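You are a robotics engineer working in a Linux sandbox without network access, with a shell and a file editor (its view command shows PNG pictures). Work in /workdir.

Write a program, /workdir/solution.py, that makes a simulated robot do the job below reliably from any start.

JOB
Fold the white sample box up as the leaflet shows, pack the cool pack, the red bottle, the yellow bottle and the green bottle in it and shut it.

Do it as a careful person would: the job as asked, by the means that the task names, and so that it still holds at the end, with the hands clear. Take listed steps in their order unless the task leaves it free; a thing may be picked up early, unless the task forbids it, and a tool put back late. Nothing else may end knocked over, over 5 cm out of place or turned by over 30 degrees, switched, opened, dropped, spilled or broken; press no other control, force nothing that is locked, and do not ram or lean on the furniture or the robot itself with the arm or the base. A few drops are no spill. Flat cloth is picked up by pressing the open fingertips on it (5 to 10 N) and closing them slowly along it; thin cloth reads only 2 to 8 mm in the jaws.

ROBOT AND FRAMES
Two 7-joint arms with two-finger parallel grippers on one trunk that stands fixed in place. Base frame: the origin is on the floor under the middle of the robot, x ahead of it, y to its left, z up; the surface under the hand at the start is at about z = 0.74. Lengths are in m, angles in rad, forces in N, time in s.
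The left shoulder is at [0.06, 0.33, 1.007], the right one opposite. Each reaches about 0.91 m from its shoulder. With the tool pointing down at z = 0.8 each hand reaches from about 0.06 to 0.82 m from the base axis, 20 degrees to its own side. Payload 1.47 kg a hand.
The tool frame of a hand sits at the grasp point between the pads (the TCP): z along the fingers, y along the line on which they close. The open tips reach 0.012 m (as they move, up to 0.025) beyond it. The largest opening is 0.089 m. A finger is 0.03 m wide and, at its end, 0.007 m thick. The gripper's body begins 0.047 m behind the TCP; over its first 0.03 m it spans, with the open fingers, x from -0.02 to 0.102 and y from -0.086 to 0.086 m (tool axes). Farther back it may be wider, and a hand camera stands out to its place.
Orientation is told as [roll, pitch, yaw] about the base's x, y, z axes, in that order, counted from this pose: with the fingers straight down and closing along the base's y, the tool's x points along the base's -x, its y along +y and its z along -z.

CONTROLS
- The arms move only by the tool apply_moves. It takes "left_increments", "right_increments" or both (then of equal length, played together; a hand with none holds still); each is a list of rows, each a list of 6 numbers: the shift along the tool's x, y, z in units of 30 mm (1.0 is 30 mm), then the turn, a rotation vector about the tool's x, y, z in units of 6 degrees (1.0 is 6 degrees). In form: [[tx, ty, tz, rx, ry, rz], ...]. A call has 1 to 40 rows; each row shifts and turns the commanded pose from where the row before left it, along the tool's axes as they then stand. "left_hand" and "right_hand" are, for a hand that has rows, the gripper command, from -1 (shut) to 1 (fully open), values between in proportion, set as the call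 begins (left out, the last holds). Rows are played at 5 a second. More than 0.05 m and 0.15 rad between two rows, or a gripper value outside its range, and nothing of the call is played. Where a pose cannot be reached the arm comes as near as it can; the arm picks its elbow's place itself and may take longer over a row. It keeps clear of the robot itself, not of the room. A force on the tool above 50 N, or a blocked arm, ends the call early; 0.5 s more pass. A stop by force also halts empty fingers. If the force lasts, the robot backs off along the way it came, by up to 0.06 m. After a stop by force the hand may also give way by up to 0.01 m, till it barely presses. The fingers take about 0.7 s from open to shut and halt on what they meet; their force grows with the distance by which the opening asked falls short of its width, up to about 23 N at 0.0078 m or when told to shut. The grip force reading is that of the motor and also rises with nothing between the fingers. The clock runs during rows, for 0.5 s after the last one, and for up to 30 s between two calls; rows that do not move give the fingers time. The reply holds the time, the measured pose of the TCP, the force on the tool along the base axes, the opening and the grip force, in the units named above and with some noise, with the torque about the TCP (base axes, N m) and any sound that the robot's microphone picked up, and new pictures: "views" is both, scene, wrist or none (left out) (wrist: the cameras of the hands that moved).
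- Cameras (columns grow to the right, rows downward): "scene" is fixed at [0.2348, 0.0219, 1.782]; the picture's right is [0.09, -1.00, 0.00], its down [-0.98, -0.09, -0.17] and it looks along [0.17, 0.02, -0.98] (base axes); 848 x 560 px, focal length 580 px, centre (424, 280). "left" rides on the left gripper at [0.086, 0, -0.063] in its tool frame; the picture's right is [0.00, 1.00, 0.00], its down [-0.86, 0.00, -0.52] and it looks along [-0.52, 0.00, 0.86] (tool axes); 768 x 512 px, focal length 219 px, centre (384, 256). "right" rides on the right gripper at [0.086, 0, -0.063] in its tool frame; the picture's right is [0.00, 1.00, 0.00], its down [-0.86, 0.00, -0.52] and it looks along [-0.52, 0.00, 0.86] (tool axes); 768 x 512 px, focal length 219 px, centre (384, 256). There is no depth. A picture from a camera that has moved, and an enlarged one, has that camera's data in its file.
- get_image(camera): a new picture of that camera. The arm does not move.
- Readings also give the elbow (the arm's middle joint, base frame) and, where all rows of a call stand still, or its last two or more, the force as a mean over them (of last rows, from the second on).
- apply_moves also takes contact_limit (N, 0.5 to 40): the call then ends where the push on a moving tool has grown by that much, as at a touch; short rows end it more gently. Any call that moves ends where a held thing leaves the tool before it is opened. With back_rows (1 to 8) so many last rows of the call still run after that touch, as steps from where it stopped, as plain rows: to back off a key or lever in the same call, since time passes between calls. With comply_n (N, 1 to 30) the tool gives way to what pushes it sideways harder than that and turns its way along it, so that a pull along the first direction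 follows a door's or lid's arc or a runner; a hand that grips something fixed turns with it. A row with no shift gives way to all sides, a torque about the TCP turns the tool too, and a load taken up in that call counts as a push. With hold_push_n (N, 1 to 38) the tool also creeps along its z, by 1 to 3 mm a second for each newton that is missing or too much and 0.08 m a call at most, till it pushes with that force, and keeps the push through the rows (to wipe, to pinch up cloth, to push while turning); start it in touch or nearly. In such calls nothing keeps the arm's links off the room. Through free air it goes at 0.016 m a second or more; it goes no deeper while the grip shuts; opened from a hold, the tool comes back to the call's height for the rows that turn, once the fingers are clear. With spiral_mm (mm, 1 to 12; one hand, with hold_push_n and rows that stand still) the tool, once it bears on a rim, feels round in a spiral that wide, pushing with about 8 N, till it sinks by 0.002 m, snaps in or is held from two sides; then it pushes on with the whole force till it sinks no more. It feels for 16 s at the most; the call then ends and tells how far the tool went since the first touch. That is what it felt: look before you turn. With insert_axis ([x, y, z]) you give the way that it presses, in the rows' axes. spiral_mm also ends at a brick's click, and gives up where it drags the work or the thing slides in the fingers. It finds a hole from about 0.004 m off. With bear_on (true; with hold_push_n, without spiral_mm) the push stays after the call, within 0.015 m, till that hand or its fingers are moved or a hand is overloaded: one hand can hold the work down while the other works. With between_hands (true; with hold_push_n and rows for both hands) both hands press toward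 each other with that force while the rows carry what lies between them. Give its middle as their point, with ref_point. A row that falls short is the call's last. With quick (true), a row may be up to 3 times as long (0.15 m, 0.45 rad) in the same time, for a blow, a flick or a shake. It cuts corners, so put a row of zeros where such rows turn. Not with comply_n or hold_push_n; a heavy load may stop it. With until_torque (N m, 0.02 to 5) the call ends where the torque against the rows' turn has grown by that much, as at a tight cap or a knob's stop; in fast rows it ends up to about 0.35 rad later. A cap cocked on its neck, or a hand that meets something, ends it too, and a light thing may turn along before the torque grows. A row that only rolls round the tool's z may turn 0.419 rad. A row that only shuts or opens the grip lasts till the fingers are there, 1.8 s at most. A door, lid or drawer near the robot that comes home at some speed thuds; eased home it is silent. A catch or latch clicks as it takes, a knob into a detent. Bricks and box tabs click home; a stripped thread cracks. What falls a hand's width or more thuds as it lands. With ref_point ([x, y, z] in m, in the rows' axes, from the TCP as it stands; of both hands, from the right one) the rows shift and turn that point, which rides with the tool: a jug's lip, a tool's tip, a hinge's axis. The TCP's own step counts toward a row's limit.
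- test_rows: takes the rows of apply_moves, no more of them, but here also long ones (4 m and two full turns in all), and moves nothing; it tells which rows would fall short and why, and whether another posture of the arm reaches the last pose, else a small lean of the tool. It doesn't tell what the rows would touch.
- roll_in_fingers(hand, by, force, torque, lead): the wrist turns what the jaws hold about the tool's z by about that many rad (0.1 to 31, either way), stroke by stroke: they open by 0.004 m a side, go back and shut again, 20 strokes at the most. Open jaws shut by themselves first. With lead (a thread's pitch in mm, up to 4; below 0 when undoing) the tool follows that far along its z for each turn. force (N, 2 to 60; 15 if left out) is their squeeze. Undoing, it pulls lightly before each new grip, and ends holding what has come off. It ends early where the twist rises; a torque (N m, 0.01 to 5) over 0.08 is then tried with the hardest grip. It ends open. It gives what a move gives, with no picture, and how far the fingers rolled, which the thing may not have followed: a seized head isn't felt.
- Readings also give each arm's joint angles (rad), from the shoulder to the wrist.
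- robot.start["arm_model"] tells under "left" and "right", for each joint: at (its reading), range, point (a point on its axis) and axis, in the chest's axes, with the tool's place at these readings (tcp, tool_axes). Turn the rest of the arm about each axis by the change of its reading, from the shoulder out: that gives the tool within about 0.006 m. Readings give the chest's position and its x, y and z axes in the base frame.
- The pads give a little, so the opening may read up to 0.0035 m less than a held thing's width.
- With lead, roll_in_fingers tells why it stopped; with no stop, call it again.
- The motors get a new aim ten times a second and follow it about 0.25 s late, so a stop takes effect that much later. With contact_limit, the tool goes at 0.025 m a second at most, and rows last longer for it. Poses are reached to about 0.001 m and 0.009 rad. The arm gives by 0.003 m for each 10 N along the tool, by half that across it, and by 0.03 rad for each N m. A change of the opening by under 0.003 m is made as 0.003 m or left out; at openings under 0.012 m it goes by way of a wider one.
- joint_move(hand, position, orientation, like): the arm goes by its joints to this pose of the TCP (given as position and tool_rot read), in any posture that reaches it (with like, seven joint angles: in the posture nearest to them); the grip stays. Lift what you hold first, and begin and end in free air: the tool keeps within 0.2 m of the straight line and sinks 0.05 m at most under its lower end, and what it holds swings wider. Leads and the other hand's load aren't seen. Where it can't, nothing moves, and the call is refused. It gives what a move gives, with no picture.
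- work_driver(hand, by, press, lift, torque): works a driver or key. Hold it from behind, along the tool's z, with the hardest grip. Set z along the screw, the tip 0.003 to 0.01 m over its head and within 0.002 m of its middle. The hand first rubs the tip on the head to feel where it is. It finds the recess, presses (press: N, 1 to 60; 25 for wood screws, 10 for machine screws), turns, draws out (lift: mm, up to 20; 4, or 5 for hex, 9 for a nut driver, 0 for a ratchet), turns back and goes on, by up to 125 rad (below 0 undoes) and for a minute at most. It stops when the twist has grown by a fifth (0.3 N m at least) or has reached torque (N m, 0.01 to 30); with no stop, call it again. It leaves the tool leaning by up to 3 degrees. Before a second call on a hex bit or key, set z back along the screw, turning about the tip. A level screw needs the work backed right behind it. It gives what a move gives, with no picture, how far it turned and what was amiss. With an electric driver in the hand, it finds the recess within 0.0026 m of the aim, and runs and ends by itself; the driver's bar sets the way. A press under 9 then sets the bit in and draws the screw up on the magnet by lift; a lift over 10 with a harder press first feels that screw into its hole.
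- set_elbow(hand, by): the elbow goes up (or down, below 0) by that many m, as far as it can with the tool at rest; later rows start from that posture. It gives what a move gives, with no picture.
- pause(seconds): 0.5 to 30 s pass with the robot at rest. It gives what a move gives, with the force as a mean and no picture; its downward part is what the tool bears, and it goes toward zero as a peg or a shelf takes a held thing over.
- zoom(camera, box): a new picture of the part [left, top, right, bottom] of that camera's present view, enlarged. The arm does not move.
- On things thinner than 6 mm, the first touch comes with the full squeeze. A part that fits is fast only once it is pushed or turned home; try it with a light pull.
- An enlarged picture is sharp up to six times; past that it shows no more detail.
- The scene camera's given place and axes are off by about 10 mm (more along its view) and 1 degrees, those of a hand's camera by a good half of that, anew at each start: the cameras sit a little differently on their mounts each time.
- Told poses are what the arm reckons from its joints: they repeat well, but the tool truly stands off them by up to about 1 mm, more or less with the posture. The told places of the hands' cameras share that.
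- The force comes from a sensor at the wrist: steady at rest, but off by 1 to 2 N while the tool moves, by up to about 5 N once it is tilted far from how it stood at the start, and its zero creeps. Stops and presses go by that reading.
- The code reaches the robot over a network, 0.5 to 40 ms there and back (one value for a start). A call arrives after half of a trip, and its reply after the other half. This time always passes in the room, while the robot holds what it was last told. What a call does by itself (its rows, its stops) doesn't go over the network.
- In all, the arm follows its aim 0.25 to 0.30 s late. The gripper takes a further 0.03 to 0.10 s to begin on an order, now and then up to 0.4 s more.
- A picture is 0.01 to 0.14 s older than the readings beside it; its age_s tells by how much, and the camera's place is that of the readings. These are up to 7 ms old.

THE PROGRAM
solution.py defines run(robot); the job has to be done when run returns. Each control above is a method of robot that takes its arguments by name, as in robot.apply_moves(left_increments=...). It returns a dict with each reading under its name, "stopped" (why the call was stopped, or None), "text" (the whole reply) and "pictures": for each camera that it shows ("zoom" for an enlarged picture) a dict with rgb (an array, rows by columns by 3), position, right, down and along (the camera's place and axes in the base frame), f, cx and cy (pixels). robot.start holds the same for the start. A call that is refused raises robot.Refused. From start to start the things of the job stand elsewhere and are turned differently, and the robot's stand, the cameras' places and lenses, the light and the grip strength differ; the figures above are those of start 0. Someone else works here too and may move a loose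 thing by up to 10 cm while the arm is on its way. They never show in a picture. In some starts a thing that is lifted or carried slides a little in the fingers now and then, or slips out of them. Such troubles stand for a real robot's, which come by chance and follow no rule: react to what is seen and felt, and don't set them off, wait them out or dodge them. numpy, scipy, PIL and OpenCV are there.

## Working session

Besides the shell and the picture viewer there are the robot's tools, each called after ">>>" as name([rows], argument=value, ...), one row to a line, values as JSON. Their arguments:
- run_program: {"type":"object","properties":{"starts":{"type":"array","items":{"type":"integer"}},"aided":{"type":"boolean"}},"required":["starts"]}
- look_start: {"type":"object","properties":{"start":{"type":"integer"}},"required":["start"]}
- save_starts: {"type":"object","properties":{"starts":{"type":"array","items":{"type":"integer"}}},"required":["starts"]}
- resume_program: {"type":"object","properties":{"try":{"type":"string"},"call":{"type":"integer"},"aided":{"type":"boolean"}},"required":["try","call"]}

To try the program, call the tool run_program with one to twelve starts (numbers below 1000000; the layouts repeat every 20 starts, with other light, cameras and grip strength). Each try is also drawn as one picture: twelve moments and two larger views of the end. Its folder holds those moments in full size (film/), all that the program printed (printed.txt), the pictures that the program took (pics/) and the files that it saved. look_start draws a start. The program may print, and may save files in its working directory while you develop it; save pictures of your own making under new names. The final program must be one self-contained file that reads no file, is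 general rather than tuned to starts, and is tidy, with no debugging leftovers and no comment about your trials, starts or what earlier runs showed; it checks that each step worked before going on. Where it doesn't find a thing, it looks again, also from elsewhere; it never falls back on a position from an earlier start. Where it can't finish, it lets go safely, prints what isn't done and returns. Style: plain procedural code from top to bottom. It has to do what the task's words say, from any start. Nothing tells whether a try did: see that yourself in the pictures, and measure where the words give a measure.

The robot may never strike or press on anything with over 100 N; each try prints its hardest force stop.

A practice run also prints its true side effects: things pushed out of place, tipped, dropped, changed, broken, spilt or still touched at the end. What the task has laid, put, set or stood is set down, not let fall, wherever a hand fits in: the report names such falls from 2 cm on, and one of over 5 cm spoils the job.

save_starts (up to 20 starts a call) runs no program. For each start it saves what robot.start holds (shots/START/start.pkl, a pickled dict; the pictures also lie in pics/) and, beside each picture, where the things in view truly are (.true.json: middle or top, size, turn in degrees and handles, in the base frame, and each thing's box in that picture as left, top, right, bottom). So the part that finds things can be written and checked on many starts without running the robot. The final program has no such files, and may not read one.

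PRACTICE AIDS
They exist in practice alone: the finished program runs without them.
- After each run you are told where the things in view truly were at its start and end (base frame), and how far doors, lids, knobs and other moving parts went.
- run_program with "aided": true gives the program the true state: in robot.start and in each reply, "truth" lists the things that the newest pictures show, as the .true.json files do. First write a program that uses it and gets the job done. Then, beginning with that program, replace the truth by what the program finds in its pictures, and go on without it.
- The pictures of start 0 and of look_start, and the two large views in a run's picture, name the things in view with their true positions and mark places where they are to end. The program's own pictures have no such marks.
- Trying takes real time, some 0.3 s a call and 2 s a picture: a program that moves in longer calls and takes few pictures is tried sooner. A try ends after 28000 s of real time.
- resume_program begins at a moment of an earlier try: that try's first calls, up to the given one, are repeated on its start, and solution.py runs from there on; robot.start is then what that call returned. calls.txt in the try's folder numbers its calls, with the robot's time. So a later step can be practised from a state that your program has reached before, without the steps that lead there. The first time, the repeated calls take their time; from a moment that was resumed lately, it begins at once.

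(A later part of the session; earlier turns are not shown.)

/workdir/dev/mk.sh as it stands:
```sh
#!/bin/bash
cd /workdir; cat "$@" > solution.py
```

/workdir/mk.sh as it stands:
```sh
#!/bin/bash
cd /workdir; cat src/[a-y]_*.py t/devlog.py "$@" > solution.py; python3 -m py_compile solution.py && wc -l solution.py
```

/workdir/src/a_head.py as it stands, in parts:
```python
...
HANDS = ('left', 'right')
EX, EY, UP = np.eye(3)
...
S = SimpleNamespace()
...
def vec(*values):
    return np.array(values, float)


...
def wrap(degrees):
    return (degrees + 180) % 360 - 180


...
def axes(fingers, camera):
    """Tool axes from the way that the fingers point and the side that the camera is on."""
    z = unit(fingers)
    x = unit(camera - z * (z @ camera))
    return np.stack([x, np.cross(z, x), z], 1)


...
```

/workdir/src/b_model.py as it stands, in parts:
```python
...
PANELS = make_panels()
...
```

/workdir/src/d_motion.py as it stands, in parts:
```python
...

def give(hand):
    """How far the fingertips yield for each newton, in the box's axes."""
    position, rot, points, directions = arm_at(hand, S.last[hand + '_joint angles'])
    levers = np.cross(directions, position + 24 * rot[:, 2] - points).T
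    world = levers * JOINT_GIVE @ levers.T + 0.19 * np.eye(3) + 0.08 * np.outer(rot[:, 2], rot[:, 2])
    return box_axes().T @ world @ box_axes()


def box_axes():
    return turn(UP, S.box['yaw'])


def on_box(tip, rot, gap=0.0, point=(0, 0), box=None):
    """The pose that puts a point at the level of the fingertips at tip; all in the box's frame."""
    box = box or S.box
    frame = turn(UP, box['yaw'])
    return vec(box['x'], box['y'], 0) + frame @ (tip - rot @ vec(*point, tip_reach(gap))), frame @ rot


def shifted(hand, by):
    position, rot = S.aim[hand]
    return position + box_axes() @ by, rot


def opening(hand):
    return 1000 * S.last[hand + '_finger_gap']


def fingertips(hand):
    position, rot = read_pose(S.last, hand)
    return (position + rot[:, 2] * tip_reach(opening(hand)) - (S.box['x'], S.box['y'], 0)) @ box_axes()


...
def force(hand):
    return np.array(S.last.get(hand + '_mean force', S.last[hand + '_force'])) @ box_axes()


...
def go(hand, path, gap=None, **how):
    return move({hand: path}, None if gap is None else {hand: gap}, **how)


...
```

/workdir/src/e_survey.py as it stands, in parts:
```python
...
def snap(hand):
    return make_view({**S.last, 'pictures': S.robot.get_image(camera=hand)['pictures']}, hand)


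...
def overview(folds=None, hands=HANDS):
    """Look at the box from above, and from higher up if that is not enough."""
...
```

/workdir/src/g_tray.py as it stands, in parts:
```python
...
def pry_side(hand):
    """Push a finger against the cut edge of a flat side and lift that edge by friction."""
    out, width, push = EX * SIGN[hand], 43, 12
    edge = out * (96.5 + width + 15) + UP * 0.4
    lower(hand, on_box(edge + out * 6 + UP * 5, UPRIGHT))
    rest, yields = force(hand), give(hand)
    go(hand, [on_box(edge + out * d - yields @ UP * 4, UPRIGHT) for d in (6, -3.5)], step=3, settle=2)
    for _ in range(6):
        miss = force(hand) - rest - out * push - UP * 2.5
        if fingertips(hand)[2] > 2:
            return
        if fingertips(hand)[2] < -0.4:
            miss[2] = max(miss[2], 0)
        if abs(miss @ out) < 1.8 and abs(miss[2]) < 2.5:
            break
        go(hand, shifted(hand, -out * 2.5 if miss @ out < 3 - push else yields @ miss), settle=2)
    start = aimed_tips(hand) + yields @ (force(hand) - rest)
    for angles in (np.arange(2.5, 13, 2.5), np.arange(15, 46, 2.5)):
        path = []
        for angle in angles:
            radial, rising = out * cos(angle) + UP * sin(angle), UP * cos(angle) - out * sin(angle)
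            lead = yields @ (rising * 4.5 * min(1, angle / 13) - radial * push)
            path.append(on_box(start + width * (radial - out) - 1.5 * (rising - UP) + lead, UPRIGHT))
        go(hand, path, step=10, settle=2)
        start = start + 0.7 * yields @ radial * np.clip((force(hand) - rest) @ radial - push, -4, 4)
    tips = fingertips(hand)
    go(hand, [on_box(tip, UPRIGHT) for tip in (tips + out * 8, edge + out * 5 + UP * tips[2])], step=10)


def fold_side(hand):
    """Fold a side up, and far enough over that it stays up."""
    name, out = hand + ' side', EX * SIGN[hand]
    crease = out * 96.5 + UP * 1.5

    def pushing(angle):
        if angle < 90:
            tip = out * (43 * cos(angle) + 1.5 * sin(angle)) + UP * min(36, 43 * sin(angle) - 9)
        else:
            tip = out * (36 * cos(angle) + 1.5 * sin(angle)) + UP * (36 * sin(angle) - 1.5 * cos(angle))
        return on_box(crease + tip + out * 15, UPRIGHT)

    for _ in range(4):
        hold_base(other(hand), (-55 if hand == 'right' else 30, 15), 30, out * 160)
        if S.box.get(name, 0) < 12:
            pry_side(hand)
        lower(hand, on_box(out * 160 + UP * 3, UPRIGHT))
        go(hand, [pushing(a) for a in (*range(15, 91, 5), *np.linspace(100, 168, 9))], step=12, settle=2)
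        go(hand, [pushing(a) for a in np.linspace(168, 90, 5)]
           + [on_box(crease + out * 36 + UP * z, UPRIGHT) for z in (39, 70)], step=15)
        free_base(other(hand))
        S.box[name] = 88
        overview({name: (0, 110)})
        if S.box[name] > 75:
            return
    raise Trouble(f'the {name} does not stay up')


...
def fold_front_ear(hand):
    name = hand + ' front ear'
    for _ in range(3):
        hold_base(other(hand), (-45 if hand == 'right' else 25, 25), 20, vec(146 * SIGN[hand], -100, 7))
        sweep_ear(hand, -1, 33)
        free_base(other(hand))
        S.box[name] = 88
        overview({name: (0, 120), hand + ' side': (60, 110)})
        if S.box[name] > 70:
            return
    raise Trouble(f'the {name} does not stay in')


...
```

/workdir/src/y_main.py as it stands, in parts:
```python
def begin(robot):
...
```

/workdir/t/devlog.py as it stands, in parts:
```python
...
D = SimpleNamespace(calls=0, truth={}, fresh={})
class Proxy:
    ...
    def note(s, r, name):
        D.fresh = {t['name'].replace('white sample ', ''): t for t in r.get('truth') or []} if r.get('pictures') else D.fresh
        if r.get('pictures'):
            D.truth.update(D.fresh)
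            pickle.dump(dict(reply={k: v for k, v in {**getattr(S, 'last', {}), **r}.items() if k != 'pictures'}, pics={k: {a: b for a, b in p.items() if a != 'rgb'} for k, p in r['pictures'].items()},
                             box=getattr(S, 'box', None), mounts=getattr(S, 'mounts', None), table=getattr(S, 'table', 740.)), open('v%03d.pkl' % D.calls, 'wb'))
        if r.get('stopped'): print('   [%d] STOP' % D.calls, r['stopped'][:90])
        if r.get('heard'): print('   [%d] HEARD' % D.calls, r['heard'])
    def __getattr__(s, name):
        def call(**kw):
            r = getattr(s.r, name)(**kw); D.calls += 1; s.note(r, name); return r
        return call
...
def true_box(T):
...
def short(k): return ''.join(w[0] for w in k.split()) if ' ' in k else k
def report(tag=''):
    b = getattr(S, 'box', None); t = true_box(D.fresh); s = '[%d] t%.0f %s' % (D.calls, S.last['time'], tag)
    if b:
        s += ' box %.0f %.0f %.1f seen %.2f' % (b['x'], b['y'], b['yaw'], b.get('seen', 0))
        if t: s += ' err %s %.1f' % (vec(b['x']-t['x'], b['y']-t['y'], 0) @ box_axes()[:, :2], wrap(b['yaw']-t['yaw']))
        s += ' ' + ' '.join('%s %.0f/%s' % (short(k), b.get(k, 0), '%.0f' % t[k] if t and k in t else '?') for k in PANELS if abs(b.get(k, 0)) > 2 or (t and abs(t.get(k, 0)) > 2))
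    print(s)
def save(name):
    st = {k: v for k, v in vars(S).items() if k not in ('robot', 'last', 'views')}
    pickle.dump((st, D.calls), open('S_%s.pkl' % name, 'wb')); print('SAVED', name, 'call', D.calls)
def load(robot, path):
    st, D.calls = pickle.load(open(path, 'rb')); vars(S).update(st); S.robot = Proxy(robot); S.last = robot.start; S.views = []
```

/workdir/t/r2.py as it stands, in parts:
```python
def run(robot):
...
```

View /workdir/runs/046_start6/film.png

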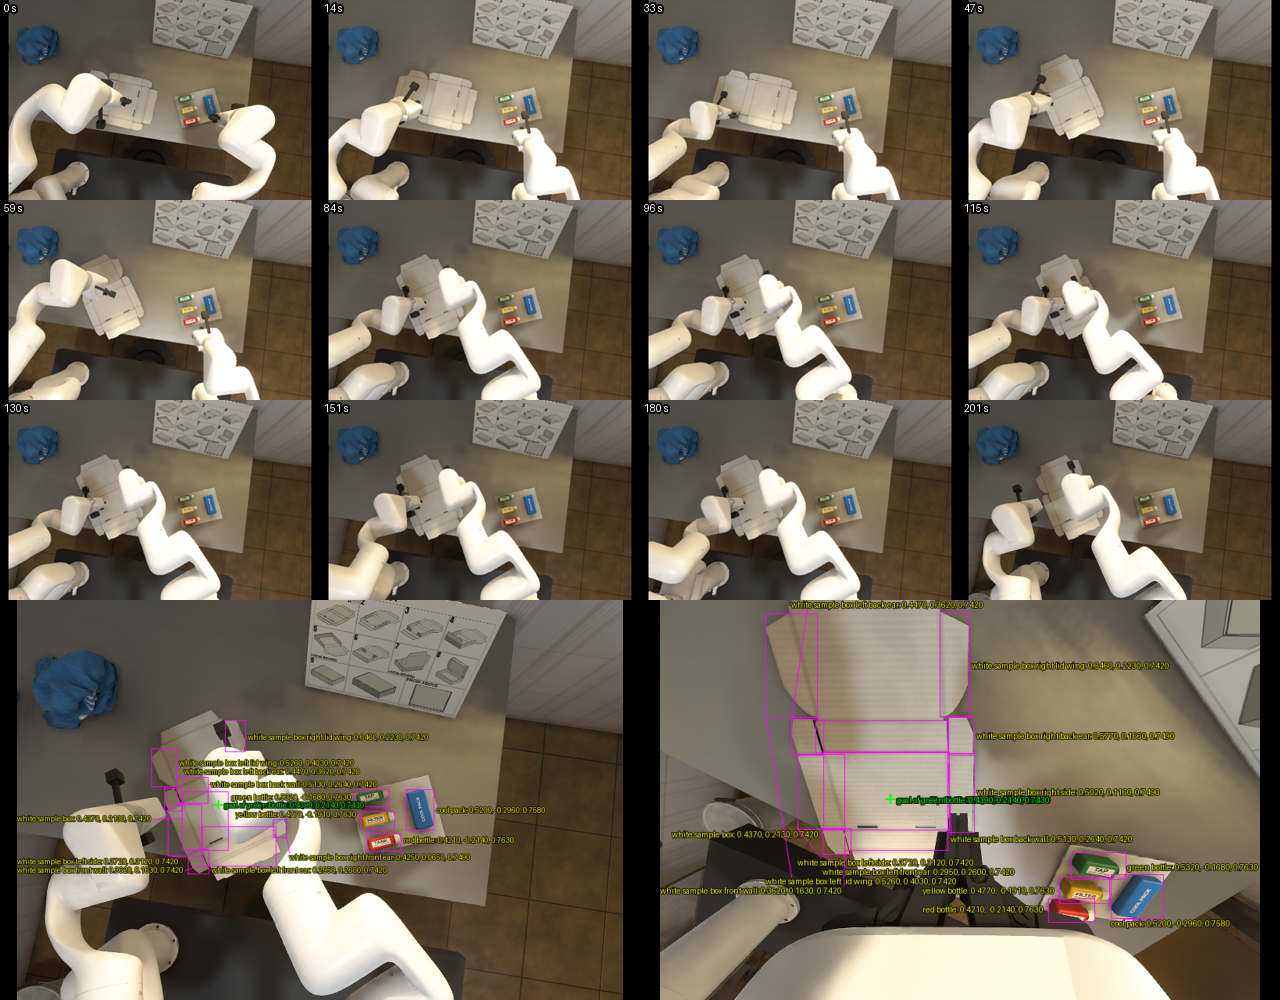

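```bash
cd /workdir; grep -n "side(\|ear(" dev/e[5-9].py | head -20; cat dev/e9.py; sed -n 1,83p dev/base.py
```

```text
dev/e5.py:6:    side(1, 'right'); setbox()
dev/e5.py:7:    side(-1, 'left'); setbox()
dev/e6.py:3:    side(1, 'right'); setbox()
dev/e6.py:4:    ear(1, -1, 'right')
dev/e7.py:9:    side(1, 'right'); setbox()
dev/e7.py:10:    side(-1, 'left'); setbox()
dev/e7.py:11:    ear(-1, -1, 'left'); setbox()
dev/e7.py:12:    ear(1, -1, 'right'); setbox()
def AA(*n):
    return [G.T['box '+k]['now'] if 'box '+k in G.T and G.T['box '+k]['n'] >= G.calls-1 else None for k in n]
FR = ('front wall', 'wall top', 'inner wall', 'left side', 'right side', 'left front ear', 'right front ear')
def see(w, tag, F0=0, names=FR, cam=None):
    if cam: pic(cam)
    pic('scene'); b = G.T['box']
    print(tag, tipnow(w).round(1), (F(w)-F0).round(1), F(other(w)).round(0), 'g %.1f' % (1000*G.last[w+'_finger_gap']), AA(*names), (1000*G.Rb.T @ (np.array(b['centre'])-G.c)).round(0), b['yaw'], b['tilt'], G.calls)


def front2(x0=20, yh=-15):
    def W(a, z=7, x=-96.5, gap=0.003):
        piv = V(0, 115, 0); Q = rx(-a); return BP(piv + Q @ (V(x, yh, z)-piv), Q @ frame(-UP, EY), gap=gap)
    def RT(t): return frame([0, cs(t)[1], -cs(t)[0]], EX)
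    def P(y, z, t=0): return BP([x0, y, z], RT(t))
    def touch(ye, ze, t, up):
        c, s = cs(t); half = 13 + max(0, up-33)*0.3 if up > 12 else 7
        return P(ye - half*c + up*s, ze - half*s - up*c, t)
    w = 'right'; RS = frame(-UP, EY)
    go(left=W(0, 70, -100), right=BP([135, -30, 70], RS), lg=gcmd(0.05))
    down('left', W(0, 8, -100)); FL = F('left'); F0 = F(w)
    mv('left', W(0, 8), lg=-1, step=0.001, hold=2); see('left', 'pinch', FL)
    down(w, BP([135, -30, 32], RS)); mv(w, BP([103, -30, 32], RS), step=0.008, hold=2); see(w, 'side', F0)
    mv(w, [BP([115, -30, 32], RS), BP([115, -30, 80], RS), P(-185, 70, 30)]); see(w, 'side', F0)
    down(w, P(-178, 8, 30)); F0 = F(w)
    mv('left', W(11), step=0.006, turn=0.05, hold=2)
    def edge(p, a):
        piv = V(0, 115, 0); return (piv + rx(-p) @ (V(0, -69-90.3*cs(a)[0], 90.3*cs(a)[1])-piv))[1:]
    mv(w, touch(*edge(11, 0), 30, 43), step=0.008, hold=2); see(w, 'under', F0)
    pp = (9.5, 8, 6.5, 5, 3.5, 2, 0)
    go(left=[W(p) for p in pp], right=[touch(*edge(p, 35*(1-p/11)), 30, 43) for p in pp], step=0.005, hold=2); see(w, 'down', F0)
    mv('left', shift('left', -comp('left') @ UP*8), hold=2); see('left', 'hold', FL)
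    mv(w, [touch(*edge(0, a), t, u) for a, t, u in ((42, 25, 40), (50, 18, 34), (58, 10, 28), (66, 0, 20))], step=0.008, turn=0.08, hold=2)
    mv(w, [touch(*edge(0, a), 0, 18) for a in (74, 82)] + [P(-77.5, 75)], step=0.008, hold=2); see(w, '90', F0)
def roll(x0=25):
    w = 'right'; RW = frame(-UP, EX); F0 = F(w)*0; C = comp(w)
    def P(y, z, f=(0, 0), g=0.0, t=0): return BP(V(x0, y, z) + C @ V(0, *f), rx(t) @ RW, gap=g)
    def at(a, r): return P(-69+r*cs(a)[1]-1.5*cs(a)[0]-7, 44.7+r*cs(a)[0]+1.5*cs(a)[1], (4*cs(a)[0], -5*cs(a)[1]))
    mv(w, [at(a, r) for a, r in ((10, 32), (20, 34), (30, 37), (40, 40), (50, 43), (60, 46))] + [P(-28, 63, (1, -5))], step=0.008, hold=2); see(w, 'a70', F0, cam=w)
    def dn(a, fy, fz, t=0, r=33):
        c, s = cs(t); return P(-63.5+r*cs(a)[0]+1.5*cs(a)[1]+7*c, 46-r*cs(a)[1]-7*s, (fy, fz), t=-t)
    mv(w, [P(-27, 54, (-2, -6)), dn(0, -3, -6), dn(20, -4, -12), dn(40, -4, -14), dn(55, -5, -7, 5), dn(64, -5, -4, 10)], step=0.004, turn=0.05, hold=2); see(w, 'd64', F0, cam=w)
    RS = ry(10) @ rx(-12) @ RW
    mv(w, BP(V(x0, -38, 7)+C @ V(0, -4, -3), RS), step=0.003, turn=0.05, hold=2); see(w, 'low', F0, cam=w)
    mv(w, BP(V(x0, -38, 7)+C @ V(0, -1, -18), RS), step=0.003, hold=2); see(w, 'stop', F0, cam=w)
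    h = 'left'; RL = ry(-12) @ frame(-UP, -EX)
    grip(h, 0.03); mv(h, shift(h, V(-10, 0, 60))); see(w, 'let go', F0, cam=w); print('CALL', G.calls)
    g = 0.055
    mv(h, BP([-66, -53, 70], RL, gap=g), lg=gcmd(g), hold=2); FL = F(h); print(G.last['left_joint angles'])
    down(h, BP([-62, -53, 10], RL, gap=g)); see(h, 'over', FL, cam=h)
    for g in (0.04, 0.028):
        mv(h, BP([-62, -72+500*g, 10], RL, gap=g), lg=gcmd(g), step=0.004, hold=1)
    see(h, 'hold', FL, cam=h)
    mv(w, [BP(V(x0, -36, 8), RS), BP(V(x0+20, -25, 80), RS)], step=0.01); see(h, 'alone', FL, cam=h)
    mv(h, BP([-62, -65.6, 10], RL, gap=0.01), lg=-1, step=0.003, hold=4); see(h, 'shut', FL, cam=h); print(G.last['left_grasp_force'])
    grip(h, 0.03); rise(h, 90); see(w, 'free', F0, cam=h)
def run(robot):
    init(robot, 6); look(); setbox()
    G.c = G.c - G.Rb @ V(0, 0.001, 0)
    roll()
import numpy as np, pickle
from PIL import Image
from scipy.spatial.transform import Rotation as Rot
np.set_printoptions(precision=4, suppress=True, linewidth=170)
R0 = np.diag([-1.0, 1.0, -1.0])
def rx(d): return Rot.from_euler('x', d, degrees=True).as_matrix()
def ry(d): return Rot.from_euler('y', d, degrees=True).as_matrix()
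def rz(d): return Rot.from_euler('z', d, degrees=True).as_matrix()
class S: pass
G = S()
def meas(h, r=None):
    r = r or G.last
    return np.array(r[h+'_position']), Rot.from_euler('xyz', r[h+'_tool_rot']).as_matrix() @ R0
def init(robot, n=0):
    G.off = {}; G.c = np.zeros(3); G.Rb = np.eye(3)
    G.robot = robot; G.last = robot.start; G.cmd = {h: meas(h) for h in ('left', 'right')}; G.T = {}; G.n = 0; G.calls = -1
    upd(robot.start); G.start0 = robot.start if 'arm_model' in robot.start else pickle.load(open(f'/workdir/shots/{n}/start.pkl', 'rb'))
def upd(r):
    G.calls += 1
    for t in r.get('truth', []) or []:
        G.T[t['name'].replace('white sample ', '')] = dict(t, n=G.calls)
def seg(a, b, n):
    rv = Rot.from_matrix(a[1].T @ b[1]).as_rotvec()
    return [(a[0] + (b[0]-a[0])*k/n, a[1] @ Rot.from_rotvec(rv*k/n).as_matrix()) for k in range(1, n+1)]
def need(a, b, step, turn):
    return max(1, int(np.ceil(np.linalg.norm(b[0]-a[0])/step-1e-9)), int(np.ceil(Rot.from_matrix(a[1].T @ b[1]).magnitude()/turn-1e-9)))
def rows(a, path):
    out = []
    for b in path:
        out.append(list(a[1].T @ (b[0]-a[0])/0.03) + list(np.degrees(Rot.from_matrix(a[1].T @ b[1]).as_rotvec())/6))
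        a = b
    return [[float(v) for v in r] for r in out]
def go(left=None, right=None, step=0.03, turn=0.12, lg=None, rg=None, hold=0, **kw):
    W = {h: ([w] if isinstance(w, tuple) else list(w)) for h, w in (('left', left), ('right', right)) if w is not None}
    for h, g in (('left', lg), ('right', rg)):
        if g is not None and h not in W: W[h] = [G.cmd[h]]
    m = max(len(w) for w in W.values())
    P = {h: [] for h in W}; cur = {h: G.cmd[h] for h in W}
    for i in range(m):
        tg = {h: W[h][min(i, len(W[h])-1)] for h in W}
        n = max(need(cur[h], tg[h], step, turn) for h in W)
        for h in W: P[h] += seg(cur[h], tg[h], n); cur[h] = tg[h]
    for h in W: P[h] += [cur[h]]*hold
    N = len(next(iter(P.values())))
    for s in range(0, N, 40):
        a = dict(kw)
        if s+40 < N: a.pop('views', None)
        for h in W: a[h+'_increments'] = rows(G.cmd[h], P[h][s:s+40])
        if lg is not None: a['left_hand'] = lg
        if rg is not None: a['right_hand'] = rg
        r = G.robot.apply_moves(**a); G.last = r; upd(r); G.n += 1
        for h in W: G.cmd[h] = P[h][s:s+40][-1]
        for k in r:
            if 'sound' in k or 'heard' in k: print('SOUND', k, r[k])
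        if any(k in r['text'] for k in ('click', 'sound', 'heard', 'thud')): print('TEXT', [l for l in r['text'].split('\n') if any(k in l for k in ('click', 'sound', 'heard', 'thud'))])
        if r['stopped']:
            print('STOP', r['stopped'])
            for h in G.cmd: G.cmd[h] = meas(h)
            if 'left the tool' not in r['stopped']: raise RuntimeError('stopped')
    for h in W:
        e = np.linalg.norm(meas(h)[0]-G.cmd[h][0])
        if e > 0.02 and np.linalg.norm(r[h+'_force']) < 8: print('short', h, round(e, 4), r[h+'_joint angles'])
    return r
def pic(cam, name=None):
    r = G.robot.get_image(camera=cam); upd(r)
    p = r['pictures'][cam]
    if name: keep(p, name)
    return p
def keep(p, name):
    Image.fromarray(p['rgb']).save(name+'.png'); pickle.dump({k: v for k, v in p.items() if k != 'rgb'}, open(name+'.pkl', 'wb'))
def zoom(cam, box, name=None):
    W, H = (848, 560) if cam == 'scene' else (768, 512)
    box = np.clip(box, 0, [W, H, W, H])
    r = G.robot.zoom(camera=cam, box=[float(v) for v in box]); upd(r)
    p = r['pictures']['zoom']
    if name: keep(p, name)
    return p
def proj(p, X):
    d = np.asarray(X) - p['position']
    z = d @ p['along']
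    return np.stack([p['cx'] + p['f']*(d @ p['right'])/z, p['cy'] + p['f']*(d @ p['down'])/z], -1)
def angles():
    return {k[4:]: t['now'] for k, t in G.T.items() if 'now' in t}
```

```bash
cd /workdir; cat dev/e8.py | head; grep -n "front2(" runs/0[12]*/solution.py 2>/dev/null | tail; ls runs/046_start6 | head -20; sed -i 's/edge = out \* (96.5 + width + 15) + UP \* 0.4/edge = out * (96.5 + width + 7) + UP * 0.4/; s/return on_box(crease + tip + out \* 15, UPRIGHT)/return on_box(crease + tip + out * 7, UPRIGHT)/; s/30, out \* 160)/30, out * 153)/; s/lower(hand, on_box(out \* 160 + UP \* 3, UPRIGHT))/lower(hand, on_box(out * 153 + UP * 3, UPRIGHT))/' src/g_tray.py; grep -n "153\|+ 7)" src/g_tray.py
```

```text
def run(robot):
    init(robot, 6); look(); setbox()
    front()
runs/025_start6/solution.py:316:def front2(x0=20, yh=-15):
runs/025_start6/solution.py:351:    front2()
runs/026_start6/solution.py:318:def front2(x0=20, yh=-15):
runs/026_start6/solution.py:368:    front2(); print('CALL', G.calls)
runs/027_start6/solution.py:318:def front2(x0=20, yh=-15):
runs/027_start6/solution.py:359:    front2(yh=12); print('CALL', G.calls)
runs/028_start6/solution.py:319:def front2(x0=20, yh=-15):
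runs/029_start6/solution.py:319:def front2(x0=20, yh=-15):
S_cal.pkl
calls.txt
film
film.png
pics
printed.txt
solution.py
v000.pkl
v005.pkl
v006.pkl
v008.pkl
v011.pkl
v013.pkl
v022.pkl
v024.pkl
v026.pkl
v027.pkl
v029.pkl
v031.pkl
v032.pkl
53:    edge = out * (96.5 + width + 7) + UP * 0.4
92:        hold_base(other(hand), (-55 if hand == 'right' else 30, 15), 30, out * 153)
95:        lower(hand, on_box(out * 153 + UP * 3, UPRIGHT))
```

```bash
cd /workdir; python3 - <<'E'
p='t/devlog.py'; s=open(p).read()
s=s.replace("if k not in ('robot', 'last', 'views')}","if k not in ('robot', 'views')}\n    st['last'] = {k: v for k, v in S.last.items() if k != 'pictures'}")
s=s.replace("vars(S).update(st); S.robot = Proxy(robot); S.last = robot.start; S.views = []","vars(S).update(st); S.robot = Proxy(robot); S.views = []")
s+='''
def stages(robot, steps, frm=None, upto=None):
    """frm: 'runs/046_start6:cal'"""
    names = [n for n, _ in steps]
    if frm:
        d, n = frm.split(':'); load(robot, '/workdir/runs/%s/S_%s.pkl' % (d, n)); steps = steps[names.index(n)+1:]
    else: begin(Proxy(robot))
    try:
        for n, f in steps:
            f(); report(n); save(n)
            if n == upto: break
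    except Exception:
        print(traceback.format_exc()[-700:]); snap('left'); snap('right'); report('failed')
'''
s=s.replace("; print('SAVED', name, 'call', D.calls)","")
open(p,'w').write(s)
E
cat > t/steps.py <<'E'
STEPS = [('laid', lay_out), ('cal', calibrate), ('rs', lambda: fold_side('right')), ('ls', lambda: fold_side('left')),
         ('le', lambda: fold_front_ear('left')), ('re', lambda: fold_front_ear('right')), ('front', lock_front)]
E
cat > go.sh <<'E'
#!/bin/bash
# go.sh [from] [upto]
cd /workdir; f=${1:+\'$1\'}; u=${2:+\'$2\'}; [ "$1" = "-" ] && f=
printf "\ndef run(robot):\n    stages(robot, STEPS, ${f:-None}, ${u:-None})\n" > /tmp/run.py
./mk.sh t/steps.py $EXTRA /tmp/run.py
E
chmod +x go.sh; ./go.sh
```

```text
1161 solution.py
```

>>> run_program(starts=[6], aided=true)

```text
start 6: the program ran to its end; ended at 84 s after 42 calls; force stops 1, the hardest at 51 N; side effects: lab box is still touched; picture: runs/047_start6/film.png
truly, at the start (base frame, m): white sample box middle [0.473, 0.152, 0.741], turned -4.0 degrees; cool pack middle [0.52, -0.296, 0.758], turned -68.0 degrees; white sample box inside top [0.473, 0.154, 0.743], turned -4.0 degrees; red bottle middle [0.421, -0.214, 0.763], turned -68.0 degrees; yellow bottle middle [0.477, -0.191, 0.763], turned -68.0 degrees; green bottle middle [0.532, -0.168, 0.763], turned -68.0 degrees; white sample board middle [0.497, -0.24, 0.744], turned -68.0 degrees; white sample box front wall middle [0.466, 0.061, 0.741], turned to -0.0 degrees (shut 90.0, open 0.0); white sample box left side middle [0.355, 0.16, 0.741], turned to 0.0 degrees (shut 90.0, open 0.0); white sample box wall top middle [0.465, 0.037, 0.741], turned to -0.0 degrees (shut 90.0, open 0.0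); white sample box back wall middle [0.479, 0.243, 0.741], turned to -0.0 degrees (shut 90.0, open 0.0); white sample box left front ear middle [0.349, 0.067, 0.741], turned to -0.0 degrees (shut 90.0, open 0.0); white sample box inner wall middle [0.463, 0.012, 0.741], turned to 0.0 degrees (shut 90.0, open 0.0); white sample box left back ear middle [0.361, 0.25, 0.741], turned to 0.0 degrees (shut 90.0, open 0.0); white sample box right side middle [0.591, 0.144, 0.741], turned to 0.0 degrees (shut 90.0, open 0.0); white sample box right front ear middle [0.584, 0.051, 0.741], turned to -0.0 degrees (shut 90.0, open 0.0)
truly, at the end (base frame, m): white sample box middle [0.44, 0.213, 0.741], turned -57.0 degrees; cool pack middle [0.52, -0.296, 0.758], turned -68.0 degrees; white sample box inside top [0.442, 0.214, 0.743], turned -57.0 degrees; red bottle middle [0.421, -0.214, 0.763], turned -68.0 degrees; yellow bottle middle [0.477, -0.191, 0.763], turned -68.0 degrees; green bottle middle [0.532, -0.168, 0.763], turned -68.0 degrees; white sample box left side middle [0.375, 0.312, 0.742], turned to 0.0 degrees (shut 90.0, open 0.0); white sample box right side middle [0.506, 0.114, 0.742], turned to 0.0 degrees (shut 90.0, open 0.0); white sample box left back ear middle [0.451, 0.361, 0.742], turned to 0.0 degrees (shut 90.0, open 0.0); white sample box back wall middle [0.516, 0.263, 0.741], turned to 0.0 degrees (shut 90.0, open 0.0); white sample box front wall middle [0.365, 0.163, 0.742], turned to 0.0 degrees (shut 90.0, open 0.0); white sample box left front ear middle [0.298, 0.26, 0.742], turned to 0.0 degrees (shut 90.0, open 0.0); white sample box right back ear middle [0.581, 0.164, 0.742], turned to 0.0 degrees (shut 90.0, open 0.0); white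 sample box right front ear middle [0.428, 0.063, 0.742], turned to 0.0 degrees (shut 90.0, open 0.0); white sample box wall top middle [0.344, 0.149, 0.742], turned to 0.0 degrees (shut 90.0, open 0.0); white sample box inner wall middle [0.324, 0.136, 0.742], turned to 0.0 degrees (shut 90.0, open 0.0)
truly, parts that move: white sample box front wall turns from 90 (shut) to 0 (open) degrees: -0 at the start, -0 to -0 on the way, 0 at the end; white sample box left side turns from 90 (shut) to 0 (open) degrees: 0 at the start, 0 to 0 on the way, 0 at the end; white sample box wall top turns from 90 (shut) to 0 (open) degrees: -0 at the start, -0 to -0 on the way, 0 at the end; white sample box back wall turns from 90 (shut) to 0 (open) degrees: -0 at the start, -0 to -0 on the way, 0 at the end; white sample box left front ear turns from 90 (shut) to 0 (open) degrees: -0 at the start, -0 to -0 on the way, 0 at the end; white sample box inner wall turns from 90 (shut) to 0 (open) degrees: 0 at the start, 0 to 0 on the way, 0 at the end; white sample box left back ear turns from 90 (shut) to 0 (open) degrees: 0 at the start, 0 to 0 on the way, 0 at the end; white sample box right side turns from 90 (shut) to 0 (open) degrees: 0 at the start, 0 to 0 on the way, 0 at the end
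   [19] STOP stopped in row 2 (left hand): the held thing left the tool; the commanded pose is now the 
[22] t47 laid box 438 218 -56.9 seen 0.97 err [-5.2  1.2] -0.2 
[35] t73 cal box 439 213 -56.4 seen 0.90 err [-0.4 -0.4] 0.2 
   [40] STOP stopped in row 8 (left hand): the force on the tool passed its limit at 51 N (the readings
^^^^^^^^^^^^^^^^^^^^^^^^^^^^^^^^^^^^^^^^^^^^^^^^^^^^^^^^^^^^^
  File "solution.py", line 892, in hold_base
    go(hand, [on_box(tip, rot), on_box(tip - give(hand) @ UP * load, rot)], step=4, settle=2)
    ~~^^^^^^^^^^^^^^^^^^^^^^^^^^^^^^^^^^^^^^^^^^^^^^^^^^^^^^^^^^^^^^^^^^^^^^^^^^^^^^^^^^^^^^^
  File "solution.py", line 505, in go
    return move({hand: path}, None if gap is None else {hand: gap}, **how)
  File "solution.py", line 495, in move
    raise Trouble('an arm was stopped: ' + stopped)
<run_path>.Trouble: an arm was stopped: stopped in row 8 (left hand): the force on the tool passed its limit at 51 N (the readings are from after the stop); the commanded pose is now the measured one

[42] t84 failed box 438 213 -56.5 seen 0.87 err [-1.4 -1.4] 0.1
```

```bash
cd /workdir; python3 - <<'E'
p='t/devlog.py'; s=open(p).read()
s=s.replace("""            r = getattr(s.r, name)(**kw); D.calls += 1; s.note(r, name); return r""","""            r = getattr(s.r, name)(**kw); D.calls += 1; s.note(r, name); trace(name, kw, r); return r""")
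s+='''
def trace(name, kw, r):
    import sys
    fr = sys._getframe(2); st = []
    while fr and len(st) < 3:
        if fr.f_code.co_name not in ('move', 'go', 'grip', 'snap', '<listcomp>', '<lambda>', 'stages', 'run'): st.append('%s:%d' % (fr.f_code.co_name, fr.f_lineno))
        fr = fr.f_back
        if fr and fr.f_code.co_name == 'stages': break
    s = '%d %s' % (D.calls, '<'.join(st))
    if 'time' in r:
        keep = S.last; S.last = r
        if getattr(S, 'box', None):
            for h in HANDS:
                if h+'_increments' in kw or kw.get('hand') == h or max(map(abs, r[h+'_force'])) > 3:
                    s += ' | %s%s tip%s F%s g%.1f' % (h[0].upper(), len(kw.get(h+'_increments', [])), fingertips(h), force(h), opening(h))
        S.last = keep
        if r.get('stopped'): s += ' STOP'
    elif r.get('truth') and getattr(S, 'box', None):
        t = true_box(D.fresh)
        if t: s += ' %s true %s %.1f ' % (kw.get('camera'), vec(t['x']-S.box['x'], t['y']-S.box['y'], 0) @ box_axes()[:, :2], wrap(t['yaw']-S.box['yaw'])) + ' '.join('%s %.0f' % (short(k), t[k]) for k in PANELS if abs(t.get(k, 0)) > 2)
    open('trace.txt', 'a').write(s+'\\n')
'''
open(p,'w').write(s)
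E
./go.sh 047_start6:cal rs; sed -n 33,43p runs/047_start6/calls.txt
```

```text
1182 solution.py
33 73.3 s apply_moves
34 73.4 s get_image
35 73.4 s get_image
36 78.4 s apply_moves
37 78.5 s get_image
38 78.5 s get_image
39 81.7 s apply_moves
40 83.8 s apply_moves
41 83.8 s get_image
42 83.9 s get_image
```

>>> resume_program(try="047_start6", call=35, aided=true)

```text
start 6: the program ran to its end; ended at 117 s after 25 calls; force stops 0; side effects: none; picture: runs/048_start6/film.png
truly, at the start (base frame, m): white sample box middle [0.473, 0.152, 0.741], turned -4.0 degrees; cool pack middle [0.52, -0.296, 0.758], turned -68.0 degrees; white sample box inside top [0.473, 0.154, 0.743], turned -4.0 degrees; red bottle middle [0.421, -0.214, 0.763], turned -68.0 degrees; yellow bottle middle [0.477, -0.191, 0.763], turned -68.0 degrees; green bottle middle [0.532, -0.168, 0.763], turned -68.0 degrees; white sample board middle [0.497, -0.24, 0.744], turned -68.0 degrees; white sample box front wall middle [0.466, 0.061, 0.741], turned to -0.0 degrees (shut 90.0, open 0.0); white sample box left side middle [0.355, 0.16, 0.741], turned to 0.0 degrees (shut 90.0, open 0.0); white sample box wall top middle [0.465, 0.037, 0.741], turned to -0.0 degrees (shut 90.0, open 0.0); white sample box back wall middle [0.479, 0.243, 0.741], turned to -0.0 degrees (shut 90.0, open 0.0); white sample box left front ear middle [0.349, 0.067, 0.741], turned to -0.0 degrees (shut 90.0, open 0.0); white sample box inner wall middle [0.463, 0.012, 0.741], turned to 0.0 degrees (shut 90.0, open 0.0); white sample box left back ear middle [0.361, 0.25, 0.741], turned to 0.0 degrees (shut 90.0, open 0.0); white sample box right side middle [0.591, 0.144, 0.741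], turned to 0.0 degrees (shut 90.0, open 0.0); white sample box right front ear middle [0.584, 0.051, 0.741], turned to -0.0 degrees (shut 90.0, open 0.0)
truly, at the end (base frame, m): white sample box middle [0.439, 0.214, 0.742], turned -56.0 degrees; cool pack middle [0.52, -0.296, 0.758], turned -68.0 degrees; white sample box inside top [0.44, 0.215, 0.743], turned -56.0 degrees; red bottle middle [0.421, -0.214, 0.763], turned -68.0 degrees; yellow bottle middle [0.477, -0.191, 0.763], turned -68.0 degrees; green bottle middle [0.532, -0.168, 0.763], turned -68.0 degrees; white sample box right side middle [0.495, 0.129, 0.762], turned to 75.6 degrees (shut 90.0, open 0.0); white sample box right back ear middle [0.572, 0.175, 0.761], turned to -11.2 degrees (shut 90.0, open 0.0); white sample box left side middle [0.373, 0.312, 0.742], turned to 0.0 degrees (shut 90.0, open 0.0); white sample box left back ear middle [0.449, 0.362, 0.742], turned to 0.0 degrees (shut 90.0, open 0.0); white sample box right front ear middle [0.421, 0.074, 0.761], turned to -11.2 degrees (shut 90.0, open 0.0); white sample box left front ear middle [0.296, 0.261, 0.742], turned to 0.0 degrees (shut 90.0, open 0.0); white sample box back wall middle [0.514, 0.264, 0.742], turned to 0.0 degrees (shut 90.0, open 0.0); white sample box right lid wing middle [0.648, 0.223, 0.742], turned to 0.0 degrees (shut 90.0, open 0.0); white sample box left lid wing middle [0.528, 0.403, 0.742], turned to 0.0 degrees (shut 90.0, open 0.0); white sample box front wall middle [0.363, 0.164, 0.742], turned to 0.0 degrees (shut 90.0, open 0.0)
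truly, parts that move: white sample box front wall turns from 90 (shut) to 0 (open) degrees: -0 at the start, -0 to -0 on the way, 0 at the end; white sample box left side turns from 90 (shut) to 0 (open) degrees: 0 at the start, 0 to 0 on the way, 0 at the end; white sample box wall top turns from 90 (shut) to 0 (open) degrees: -0 at the start, -0 to -0 on the way, -0 at the end; white sample box back wall turns from 90 (shut) to 0 (open) degrees: -0 at the start, -0 to -0 on the way, 0 at the end; white sample box left front ear turns from 90 (shut) to 0 (open) degrees: -0 at the start, -0 to -0 on the way, 0 at the end; white sample box inner wall turns from 90 (shut) to 0 (open) degrees: 0 at the start, 0 to 0 on the way, -0 at the end; white sample box left back ear turns from 90 (shut) to 0 (open) degrees: 0 at the start, 0 to 0 on the way, 0 at the end; white sample box right side turns from 90 (shut) to 0 (open) degrees: 0 at the start, 0 to 146.3 on the way, 75.6 at the end
[60] t117 rs box 438 214 -56.3 seen 0.80 err [-0.6 -0.5] -0.0 rs 75/76 rfe 0/-11 rbe 0/-11
```

```bash
cd /workdir; cat runs/048_start6/trace.txt; grep -h "^press\|^  top\|^  90\|^held\|^free" runs/01[89]*/printed.txt runs/020*/printed.txt | cut -c1-200 | head -30
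```

```text
36 travel:559<hover:876<hold_base:888 | L7 tip[-54.7  14.8  64.6] F[-0.3  0.1  0.3] g0.0 | R7 tip[153.3   0.4  65.2] F[0.2 0.3 0.3] g0.0
37 track:675<stayed:698<hover:877 left true [0.4 0.4] -0.2 
38 track:675<stayed:698<hover:877 right true [0.4 0.4] -0.2 
39 lower:514<hold_base:890<fold_side:952 | L5 tip[-55.1  14.6  12.1] F[ 0.2 -0.   0.1] g0.0
40 hold_base:892<fold_side:952 | L8 tip[-55.1  14.4   2.6] F[-7.2 -5.7 43.8] g0.0
41 hold_base:897<fold_side:952 | L3 tip[-55.2  14.4   2.8] F[ 2.7  1.9 21.6] g0.0
42 hold_base:897<fold_side:952 | L3 tip[-55.1  14.4   2.7] F[-0.8 -0.5 34.2] g0.0
43 hold_base:897<fold_side:952 | L3 tip[-55.2  14.4   2.7] F[-0.4 -0.9 31.3] g0.0
44 track:675<stayed:698<hold_base:899 left true [0.5 1. ] -0.2 
45 track:675<stayed:698<hold_base:899 right true [0.5 1. ] -0.2 
46 lower:514<pry_side:914<fold_side:954 | L0 tip[-55.   14.4   2.7] F[-0.5 -1.  31.3] g0.0 | R5 tip[153.4   0.4   5.6] F[ 0.3  0.4 -0.2] g0.0
47 pry_side:916<fold_side:954 | L0 tip[-55.   14.4   2.7] F[-0.4 -0.7 30.9] g0.0 | R9 tip[146.6  -0.5   0.1] F[ 3.8 -0.3  4.8] g0.0
48 pry_side:925<fold_side:954 | L0 tip[-55.   14.4   2.7] F[-0.8 -0.8 31.2] g0.0 | R3 tip[146.   -0.5   0.3] F[9.9 0.3 2.8] g0.0
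49 pry_side:925<fold_side:954 | L0 tip[-55.1  14.3   2.7] F[-0.9 -0.8 31.3] g0.0 | R3 tip[145.5  -0.5   0.3] F[12.4 -0.3  3.1] g0.0
50 pry_side:933<fold_side:954 | L0 tip[-55.3  14.5   2.7] F[-1.5 -0.8 31.8] g0.0 | R7 tip[143.8  -0.1  10. ] F[11.6 -1.  -1.4] g0.0
51 pry_side:933<fold_side:954 | L0 tip[-55.7  14.6   2.7] F[-1.9 -0.7 31.7] g0.0 | R15 tip[130.   -0.   31.9] F[9.9 0.7 4.7] g0.0
52 pry_side:936<fold_side:954 | L0 tip[-55.7  14.6   2.7] F[-2.  -0.8 32. ] g0.0 | R4 tip[151.4  -0.1  32. ] F[-0.1  0.3 -0.2] g0.0
53 lower:514<fold_side:955 | L0 tip[-55.7  14.6   2.7] F[-1.7 -0.8 31.8] g0.0 | R4 tip[152.9  -0.1   3.5] F[ 0.1  0.2 -0.2] g0.0
54 fold_side:956 | L0 tip[-55.8  14.7   2.7] F[-1.6  0.3 30.2] g0.0 | R27 tip[72.5  1.5 20.6] F[ 7.6 -8.2 16.8] g0.0
55 fold_side:957 | L0 tip[-55.8  14.7   2.7] F[-1.8 -0.6 31.2] g0.0 | R10 tip[133.2   0.1  71.2] F[ 0.   0.  -0.4] g0.0
56 free_base:906<fold_side:959 | L3 tip[-55.9  14.6   4.9] F[-0.1  0.1 -0.2] g0.0
57 free_base:907<fold_side:959 | L3 tip[-55.2  14.5  75.8] F[ 0.1  0.  -0.1] g0.0
58 travel:559<overview:689<fold_side:961 | L7 tip[-115.1   29.4  170. ] F[-0.5 -0.   0.5] g0.0 | R7 tip[115.1  29.7 169.6] F[0.3 0.3 0.2] g0.0
59 track:675<overview:690<fold_side:961 left true [-0.3  0.5] 0.2 rs 76 rfe -11 rbe -11
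60 track:675<overview:690<fold_side:961 right true [-0.3  0.5] 0.2 rs 76 rfe -11 rbe -11
press left 1 [-55.1   0.1   2.8] [-0.3  0.1 30.6]
  90 [104.8  -1.   37.1] [ 0.1 -0.3 -0.1]
  top [74.6 -1.2 23.2] [ 0.1 -0.1  0. ]
held     {'right side': 21.4} [-0. -0.  1.] -63.0 0 t 50 call 16
free     {'right side': 21.4} [-2. -4.  2.] -63.0 0 t 54 call 19
press right 1 [40.5 -0.8  4.8] [ 0.5 -0.2 29.8]
  90 [-104.3   -0.    38.2] [-0.  -0.1  0. ]
  top [-74.5  -0.1  23.7] [-0.1  0.2  0.2]
held     {'left side': 19.9, 'right side': 21.4} [ 0. -0.  1.] -63.0 0 t 81 call 32
free     {'left side': 19.9, 'right side': 21.4} [ 3. -8.  2.] -63.0 0 t 85 call 35
press left 0 [-45.4  25.2   3.1] [-0.5 -0.1 16.7]
held     {'left side': 19.9, 'right side': 15.8, 'right front ear': -1.0} [-2. -1.  1.] -64.0 0 t 99 call 41
  top [ 78.9 -34.4   7.4] [-2.5  0.  -2.2]
held     {'left side': 19.9, 'right side': 15.8, 'right front ear': -1.0} [-2. -1.  1.] -64.0 0 t 103 call 43
free     {'left side': 19.9, 'right side': 15.9, 'right front ear': -1.0} [-2. -3.  2.] -64.0 0 t 106 call 46
press right 1 [45.1 24.8  4.8] [-0.1  0.5 19.2]
held     {'left side': 14.9, 'left front ear': -1.1, 'right side': 15.9, 'right front ear': -1.0} [ 3. -0.  1.] -63.0 0 t 120 call 53
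  top [-79.6 -34.    7.6] [ 1.5 -0.4 -1.6]
held     {'left side': 14.9, 'left front ear': -1.1, 'right side': 15.9, 'right front ear': -1.0} [ 3. -0.  1.] -63.0 0 t 124 call 55
free     {'left side': 14.9, 'left front ear': -1.1, 'right side': 15.9, 'right front ear': -1.0} [ 3. -5.  2.] -63.0 0 t 128 call 58
press right 1 [49.  25.3  4.6] [ 0.8 -1.2 30.7]
free [-10.5 -40.2 102. ] [-0.2  0.   0.1]     {'left side': 15.0, 'left front ear': -1.1, 'right side': 15.9, 'right front ear': -1.0} [ 3. -8.  2.] -63.0 0 t 177 call 102
press left 1 [-55.4   0.3   2.6] [-0.3 -0.1 30.5]
  90 [107.9  -1.1  35.7] [ 3.3 -0.2 -1.7]
  top [76.5 -0.5 26.4] [ 3.5 -2.3  5. ]
held     {'right back ear': -3.3, 'right side': 136.2, 'right front ear': -3.3} [-0. -0.  1.] -63.0 0 t 55 call 18
free     {'right back ear': -1.0, 'right side': 70.8, 'right front ear': -1.0} [-3. -3.  2.] -63.0 0 t 59 call 21
press right 1 [45.4  0.6  5. ] [ 1.3 -0.1 29.8]
  90 [-105.6   -0.6   38.1] [-3.8  0.1  2.5]
  top [-76.7  -0.3  25.3] [-7.1 -1.3  5.6]
```

```bash
cd /workdir; cat > /tmp/a.py <<'E'
exec(open('/workdir/t/lib.py').read())
st, n = pickle.load(open('runs/048_start6/S_rs.pkl','rb')); vars(S).update(st)
d = pickle.load(open('runs/048_start6/v044.pkl','rb')); S.last = d['reply']
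print(S.last['left_joint angles'], S.last['left_elbow']); print(give('left'))
print(S.last['right_joint angles'], S.last['right_elbow']); print(give('right'))
E
python3 /tmp/a.py; cat dev/fitk.py; grep -h "joint" runs/02[0-9]*/printed.txt | head -5; grep -h "^\[" runs/02[0-9]*/printed.txt | head
```

```text
[-0.983, 0.131, 1.075, 2.712, -0.068, 0.283, 0.731] [0.1332, 0.3572, 1.2941]
[[0.52 0.07 0.13]
 [0.07 0.66 0.21]
 [0.13 0.21 0.41]]
[0.958, 0.679, -0.295, 1.515, 0.22, 0.979, 0.019] [0.201, -0.1559, 1.2039]
[[ 0.96  0.05 -0.04]
 [ 0.05  0.51  0.31]
 [-0.04  0.31  0.77]]
import sys
exec(open('/workdir/dev/base.py').read()); exec(open('/workdir/dev/kin.py').read())
st=pickle.load(open('/workdir/shots/13/start.pkl','rb'))
arms={h:Arm(st,h) for h in('left','right')}
A=[];b=[];info=[];seen=set()
for f in sys.argv[1:]:
  for l in open(f):
    d=eval(l); r=d['r']
    if r['stopped'] or d['hold']<2: continue
    for h in arms:
        Fv=np.array(r.get(h+'_mean force',r[h+'_force'])); M=np.array(r[h+'_moment'])
        if np.linalg.norm(Fv)<4: continue
        p,R=meas(h,r); pc,Rc=map(np.array,d['cmd'][h])
        key=(h,tuple(pc.round(4)),tuple((Fv/2).round()))
        if key in seen: continue
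        seen.add(key)
        e=np.r_[p-pc,Rot.from_matrix(R@Rc.T).as_rotvec()]
        pf,_,P,Ax=arms[h].fk(np.array(r[h+'_joint angles']))
        J=np.vstack([np.cross(Ax,pf-P).T,Ax.T]); tau=J.T@np.r_[Fv,M]
        W=np.array([1,1,1,.1,.1,.1])[:,None]; z=R[:,2]
        X=np.array([np.r_[z*(z@Fv),0,0,0],np.r_[Fv-z*(z@Fv),0,0,0],np.r_[0,0,0,M]]).T
        A.append(W*np.hstack([J*tau,X])); b.append(W[:,0]*e); info.append((h,Fv,e,M))
from scipy.optimize import nnls
AA=np.vstack(A); bb=np.concatenate(b); x,_=nnls(AA,bb)
print(x*1000, 'rms',1000*np.sqrt(np.mean((AA@x-bb)**2)))
for a,i in list(zip(A,info))[::max(1,len(A)//12)]: print(i[0],i[1].round(1),(1000*i[2]).round(1),(1000*a[:3]@x).round(1),i[3])
time: 155.2 left_position: [0.2515, 0.2366, 0.7837] left_tool_rot: [-0.012, 0.002, -2.213] left_force: [-6.1, 5.3, -1.0] left_mean force: [-6.29, 5.45 ...  -0.1619, 1.2099] left joints allow a turn about the tool's z of: [5.236, -1.92] chest position: [-0.0005, -0.0002, 1.007] chest axes: [[1.0, 0.0, 0.0006], [0.0, 1.0, 0.0001], [-0.0006, -0.0001, 1.0]]
time: 157.2 left_position: [0.2626, 0.237, 0.8038] left_tool_rot: [0.0, 0.003, -2.211] left_force: [0.2, -0.1, 0.3] left_mean force: [-0.09, -0.02, 0. ... -0.1619, 1.2099] left joints allow a turn about the tool's z of: [5.236, -2.094] chest position: [-0.0004, -0.0003, 1.007] chest axes: [[1.0, 0.0, 0.0004], [0.0, 1.0, 0.0002], [-0.0004, -0.0002, 1.0]]
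time: 159.4 left_position: [0.288, 0.2297, 0.8183] left_tool_rot: [0.0, 0.003, -2.211] left_force: [-0.2, -0.3, 0.2] left_mean force: [0.05, -0.22, 0. ... -0.1619, 1.2099] left joints allow a turn about the tool's z of: [5.411, -2.269] chest position: [-0.0004, -0.0003, 1.007] chest axes: [[1.0, 0.0, 0.0005], [0.0, 1.0, 0.0002], [-0.0005, -0.0002, 1.0]]
right_joint angles: [1.077, 0.705, -0.124, 1.578, 0.11, 0.845, 2.009]
right joints allow a turn about the tool's z of: [1.396, -5.585]
['stopped', 'text', 'time', 'chest position', 'chest axes', 'truth', 'pictures']
[0.313, 0.162, 0.772]
[0.315, 0.163, 0.79] {'left front ear': 87.6, 'right side': 58.5, 'right front ear': 87.6, 'right back ear': -1.0, 'front wall': 0.0, 'wall top': 0.0, 'left side': 90.1, 'back wall': 2.7, 'inner wall': -0.0, 'right lid wing': 0.0, 'left back ear': -0.7, 'left lid wing': 0.0}
[-154.2603   52.3389]
```

```bash
cd /workdir; for r in runs/02[0-3]*; do echo $r; grep -h "^press\|^  top\|^  90\|^held\|^free" $r/printed.txt | cut -c1-170 | head -12; done
```

```text
runs/020_start6
press right 1 [ 24.3 -15.4   7.3] [-0.2 -0.2 31.9]
press right 1 [29.8 34.8  7.1] [-0.7  0.7 24. ]
free [-39.8 -64.8 100.7] [ 0.  -0.1 -0.1] g 30.0 [0.3, -0.3, -0.0, 65.0, 58.6, 87.8, 87.7]
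runs/021_start6
press right 1 [ 24.8 -15.5   7.3] [ 0.   0.9 31.4]
runs/022_start6
press left 0 [-29.7  20.    2.6] [ 1.   0.8 21.8]
held [  85.7 -139.8    6.8] [-0. -0.  0.] g 0.0 [0.0, -0.0, -0.0, 62.8, 58.5, 87.6, 87.7] [2. 0. 1.] -63.0 0 19
free [ 125.1 -150.4   59.2] [0.  0.3 0.1] g 0.0 [0.0, -0.0, -0.0, 62.8, 58.5, 87.6, 87.7] [2. 0. 1.] -63.0 0 27
runs/023_start6
press left 0 [-30.1  20.1   2.7] [-0.1  1.1 21.8]
held [  85.6 -140.1    7.1] [-0.1  0.1 -0.1] g 0.0 [0.1, -0.0, -0.0, 56.1, 58.5, 87.6, 87.7] [-1. -1.  1.] -63.0 0 22
free [ 124.8 -150.3   59.5] [-0.3  0.5  0. ] g 0.0 [0.1, -0.0, -0.0, 56.1, 58.5, 87.6, 87.7] [-1. -1.  1.] -63.0 0 30
```

```bash
cd /workdir; python3 - <<'E'
p='src/d_motion.py'; s=open(p).read()
s=s.replace('''def give(hand):
    """How far the fingertips yield for each newton, in the box's axes."""''','''def give(hand, wrist=1.0):
    """How far the fingertips yield for each newton, in the box's axes. The wrist's share ends at 25 N."""''')
s=s.replace("levers.T + 0.19 * np.eye(3) + 0.08 * np.outer(rot[:, 2], rot[:, 2])","levers.T + wrist * (0.19 * np.eye(3) + 0.08 * np.outer(rot[:, 2], rot[:, 2]))")
open(p,'w').write(s)
p='src/g_tray.py'; s=open(p).read()
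s=s.replace("""        go(hand, [on_box(tip, rot), on_box(tip - give(hand) @ UP * load, rot)], step=4, settle=2)
        for _ in range(3):
            miss = force(hand) - rest - UP * load
            if np.linalg.norm(miss) < 3.5:
                break
            go(hand, shifted(hand, give(hand) @ miss), settle=2)
""","""        go(hand, [on_box(tip, rot), on_box(tip - give(hand) @ UP * min(load, 25), rot)], step=4, settle=2)
        for _ in range(4):
            miss = force(hand) - rest - UP * load
            if np.linalg.norm(miss) < 3.5:
                break
            go(hand, shifted(hand, give(hand, 0.4 if load > 25 else 1) @ miss), settle=2)
""")
s=s.replace("np.linspace(100, 168, 9)","np.linspace(100, 158, 8)").replace("np.linspace(168, 90, 5)","np.linspace(158, 90, 5)")
s=s.replace("""        S.box[name] = 88
        overview({name: (0, 110)})
        if S.box[name] > 75:""","""        S.box[name] = 75
        overview({name: (0, 110)})
        if S.box[name] > 55:""")
s=s.replace("hand + ' side': (60, 110)","hand + ' side': (35, 100)")
open(p,'w').write(s)
E
./go.sh 047_start6:cal
```

```text
1182 solution.py
```

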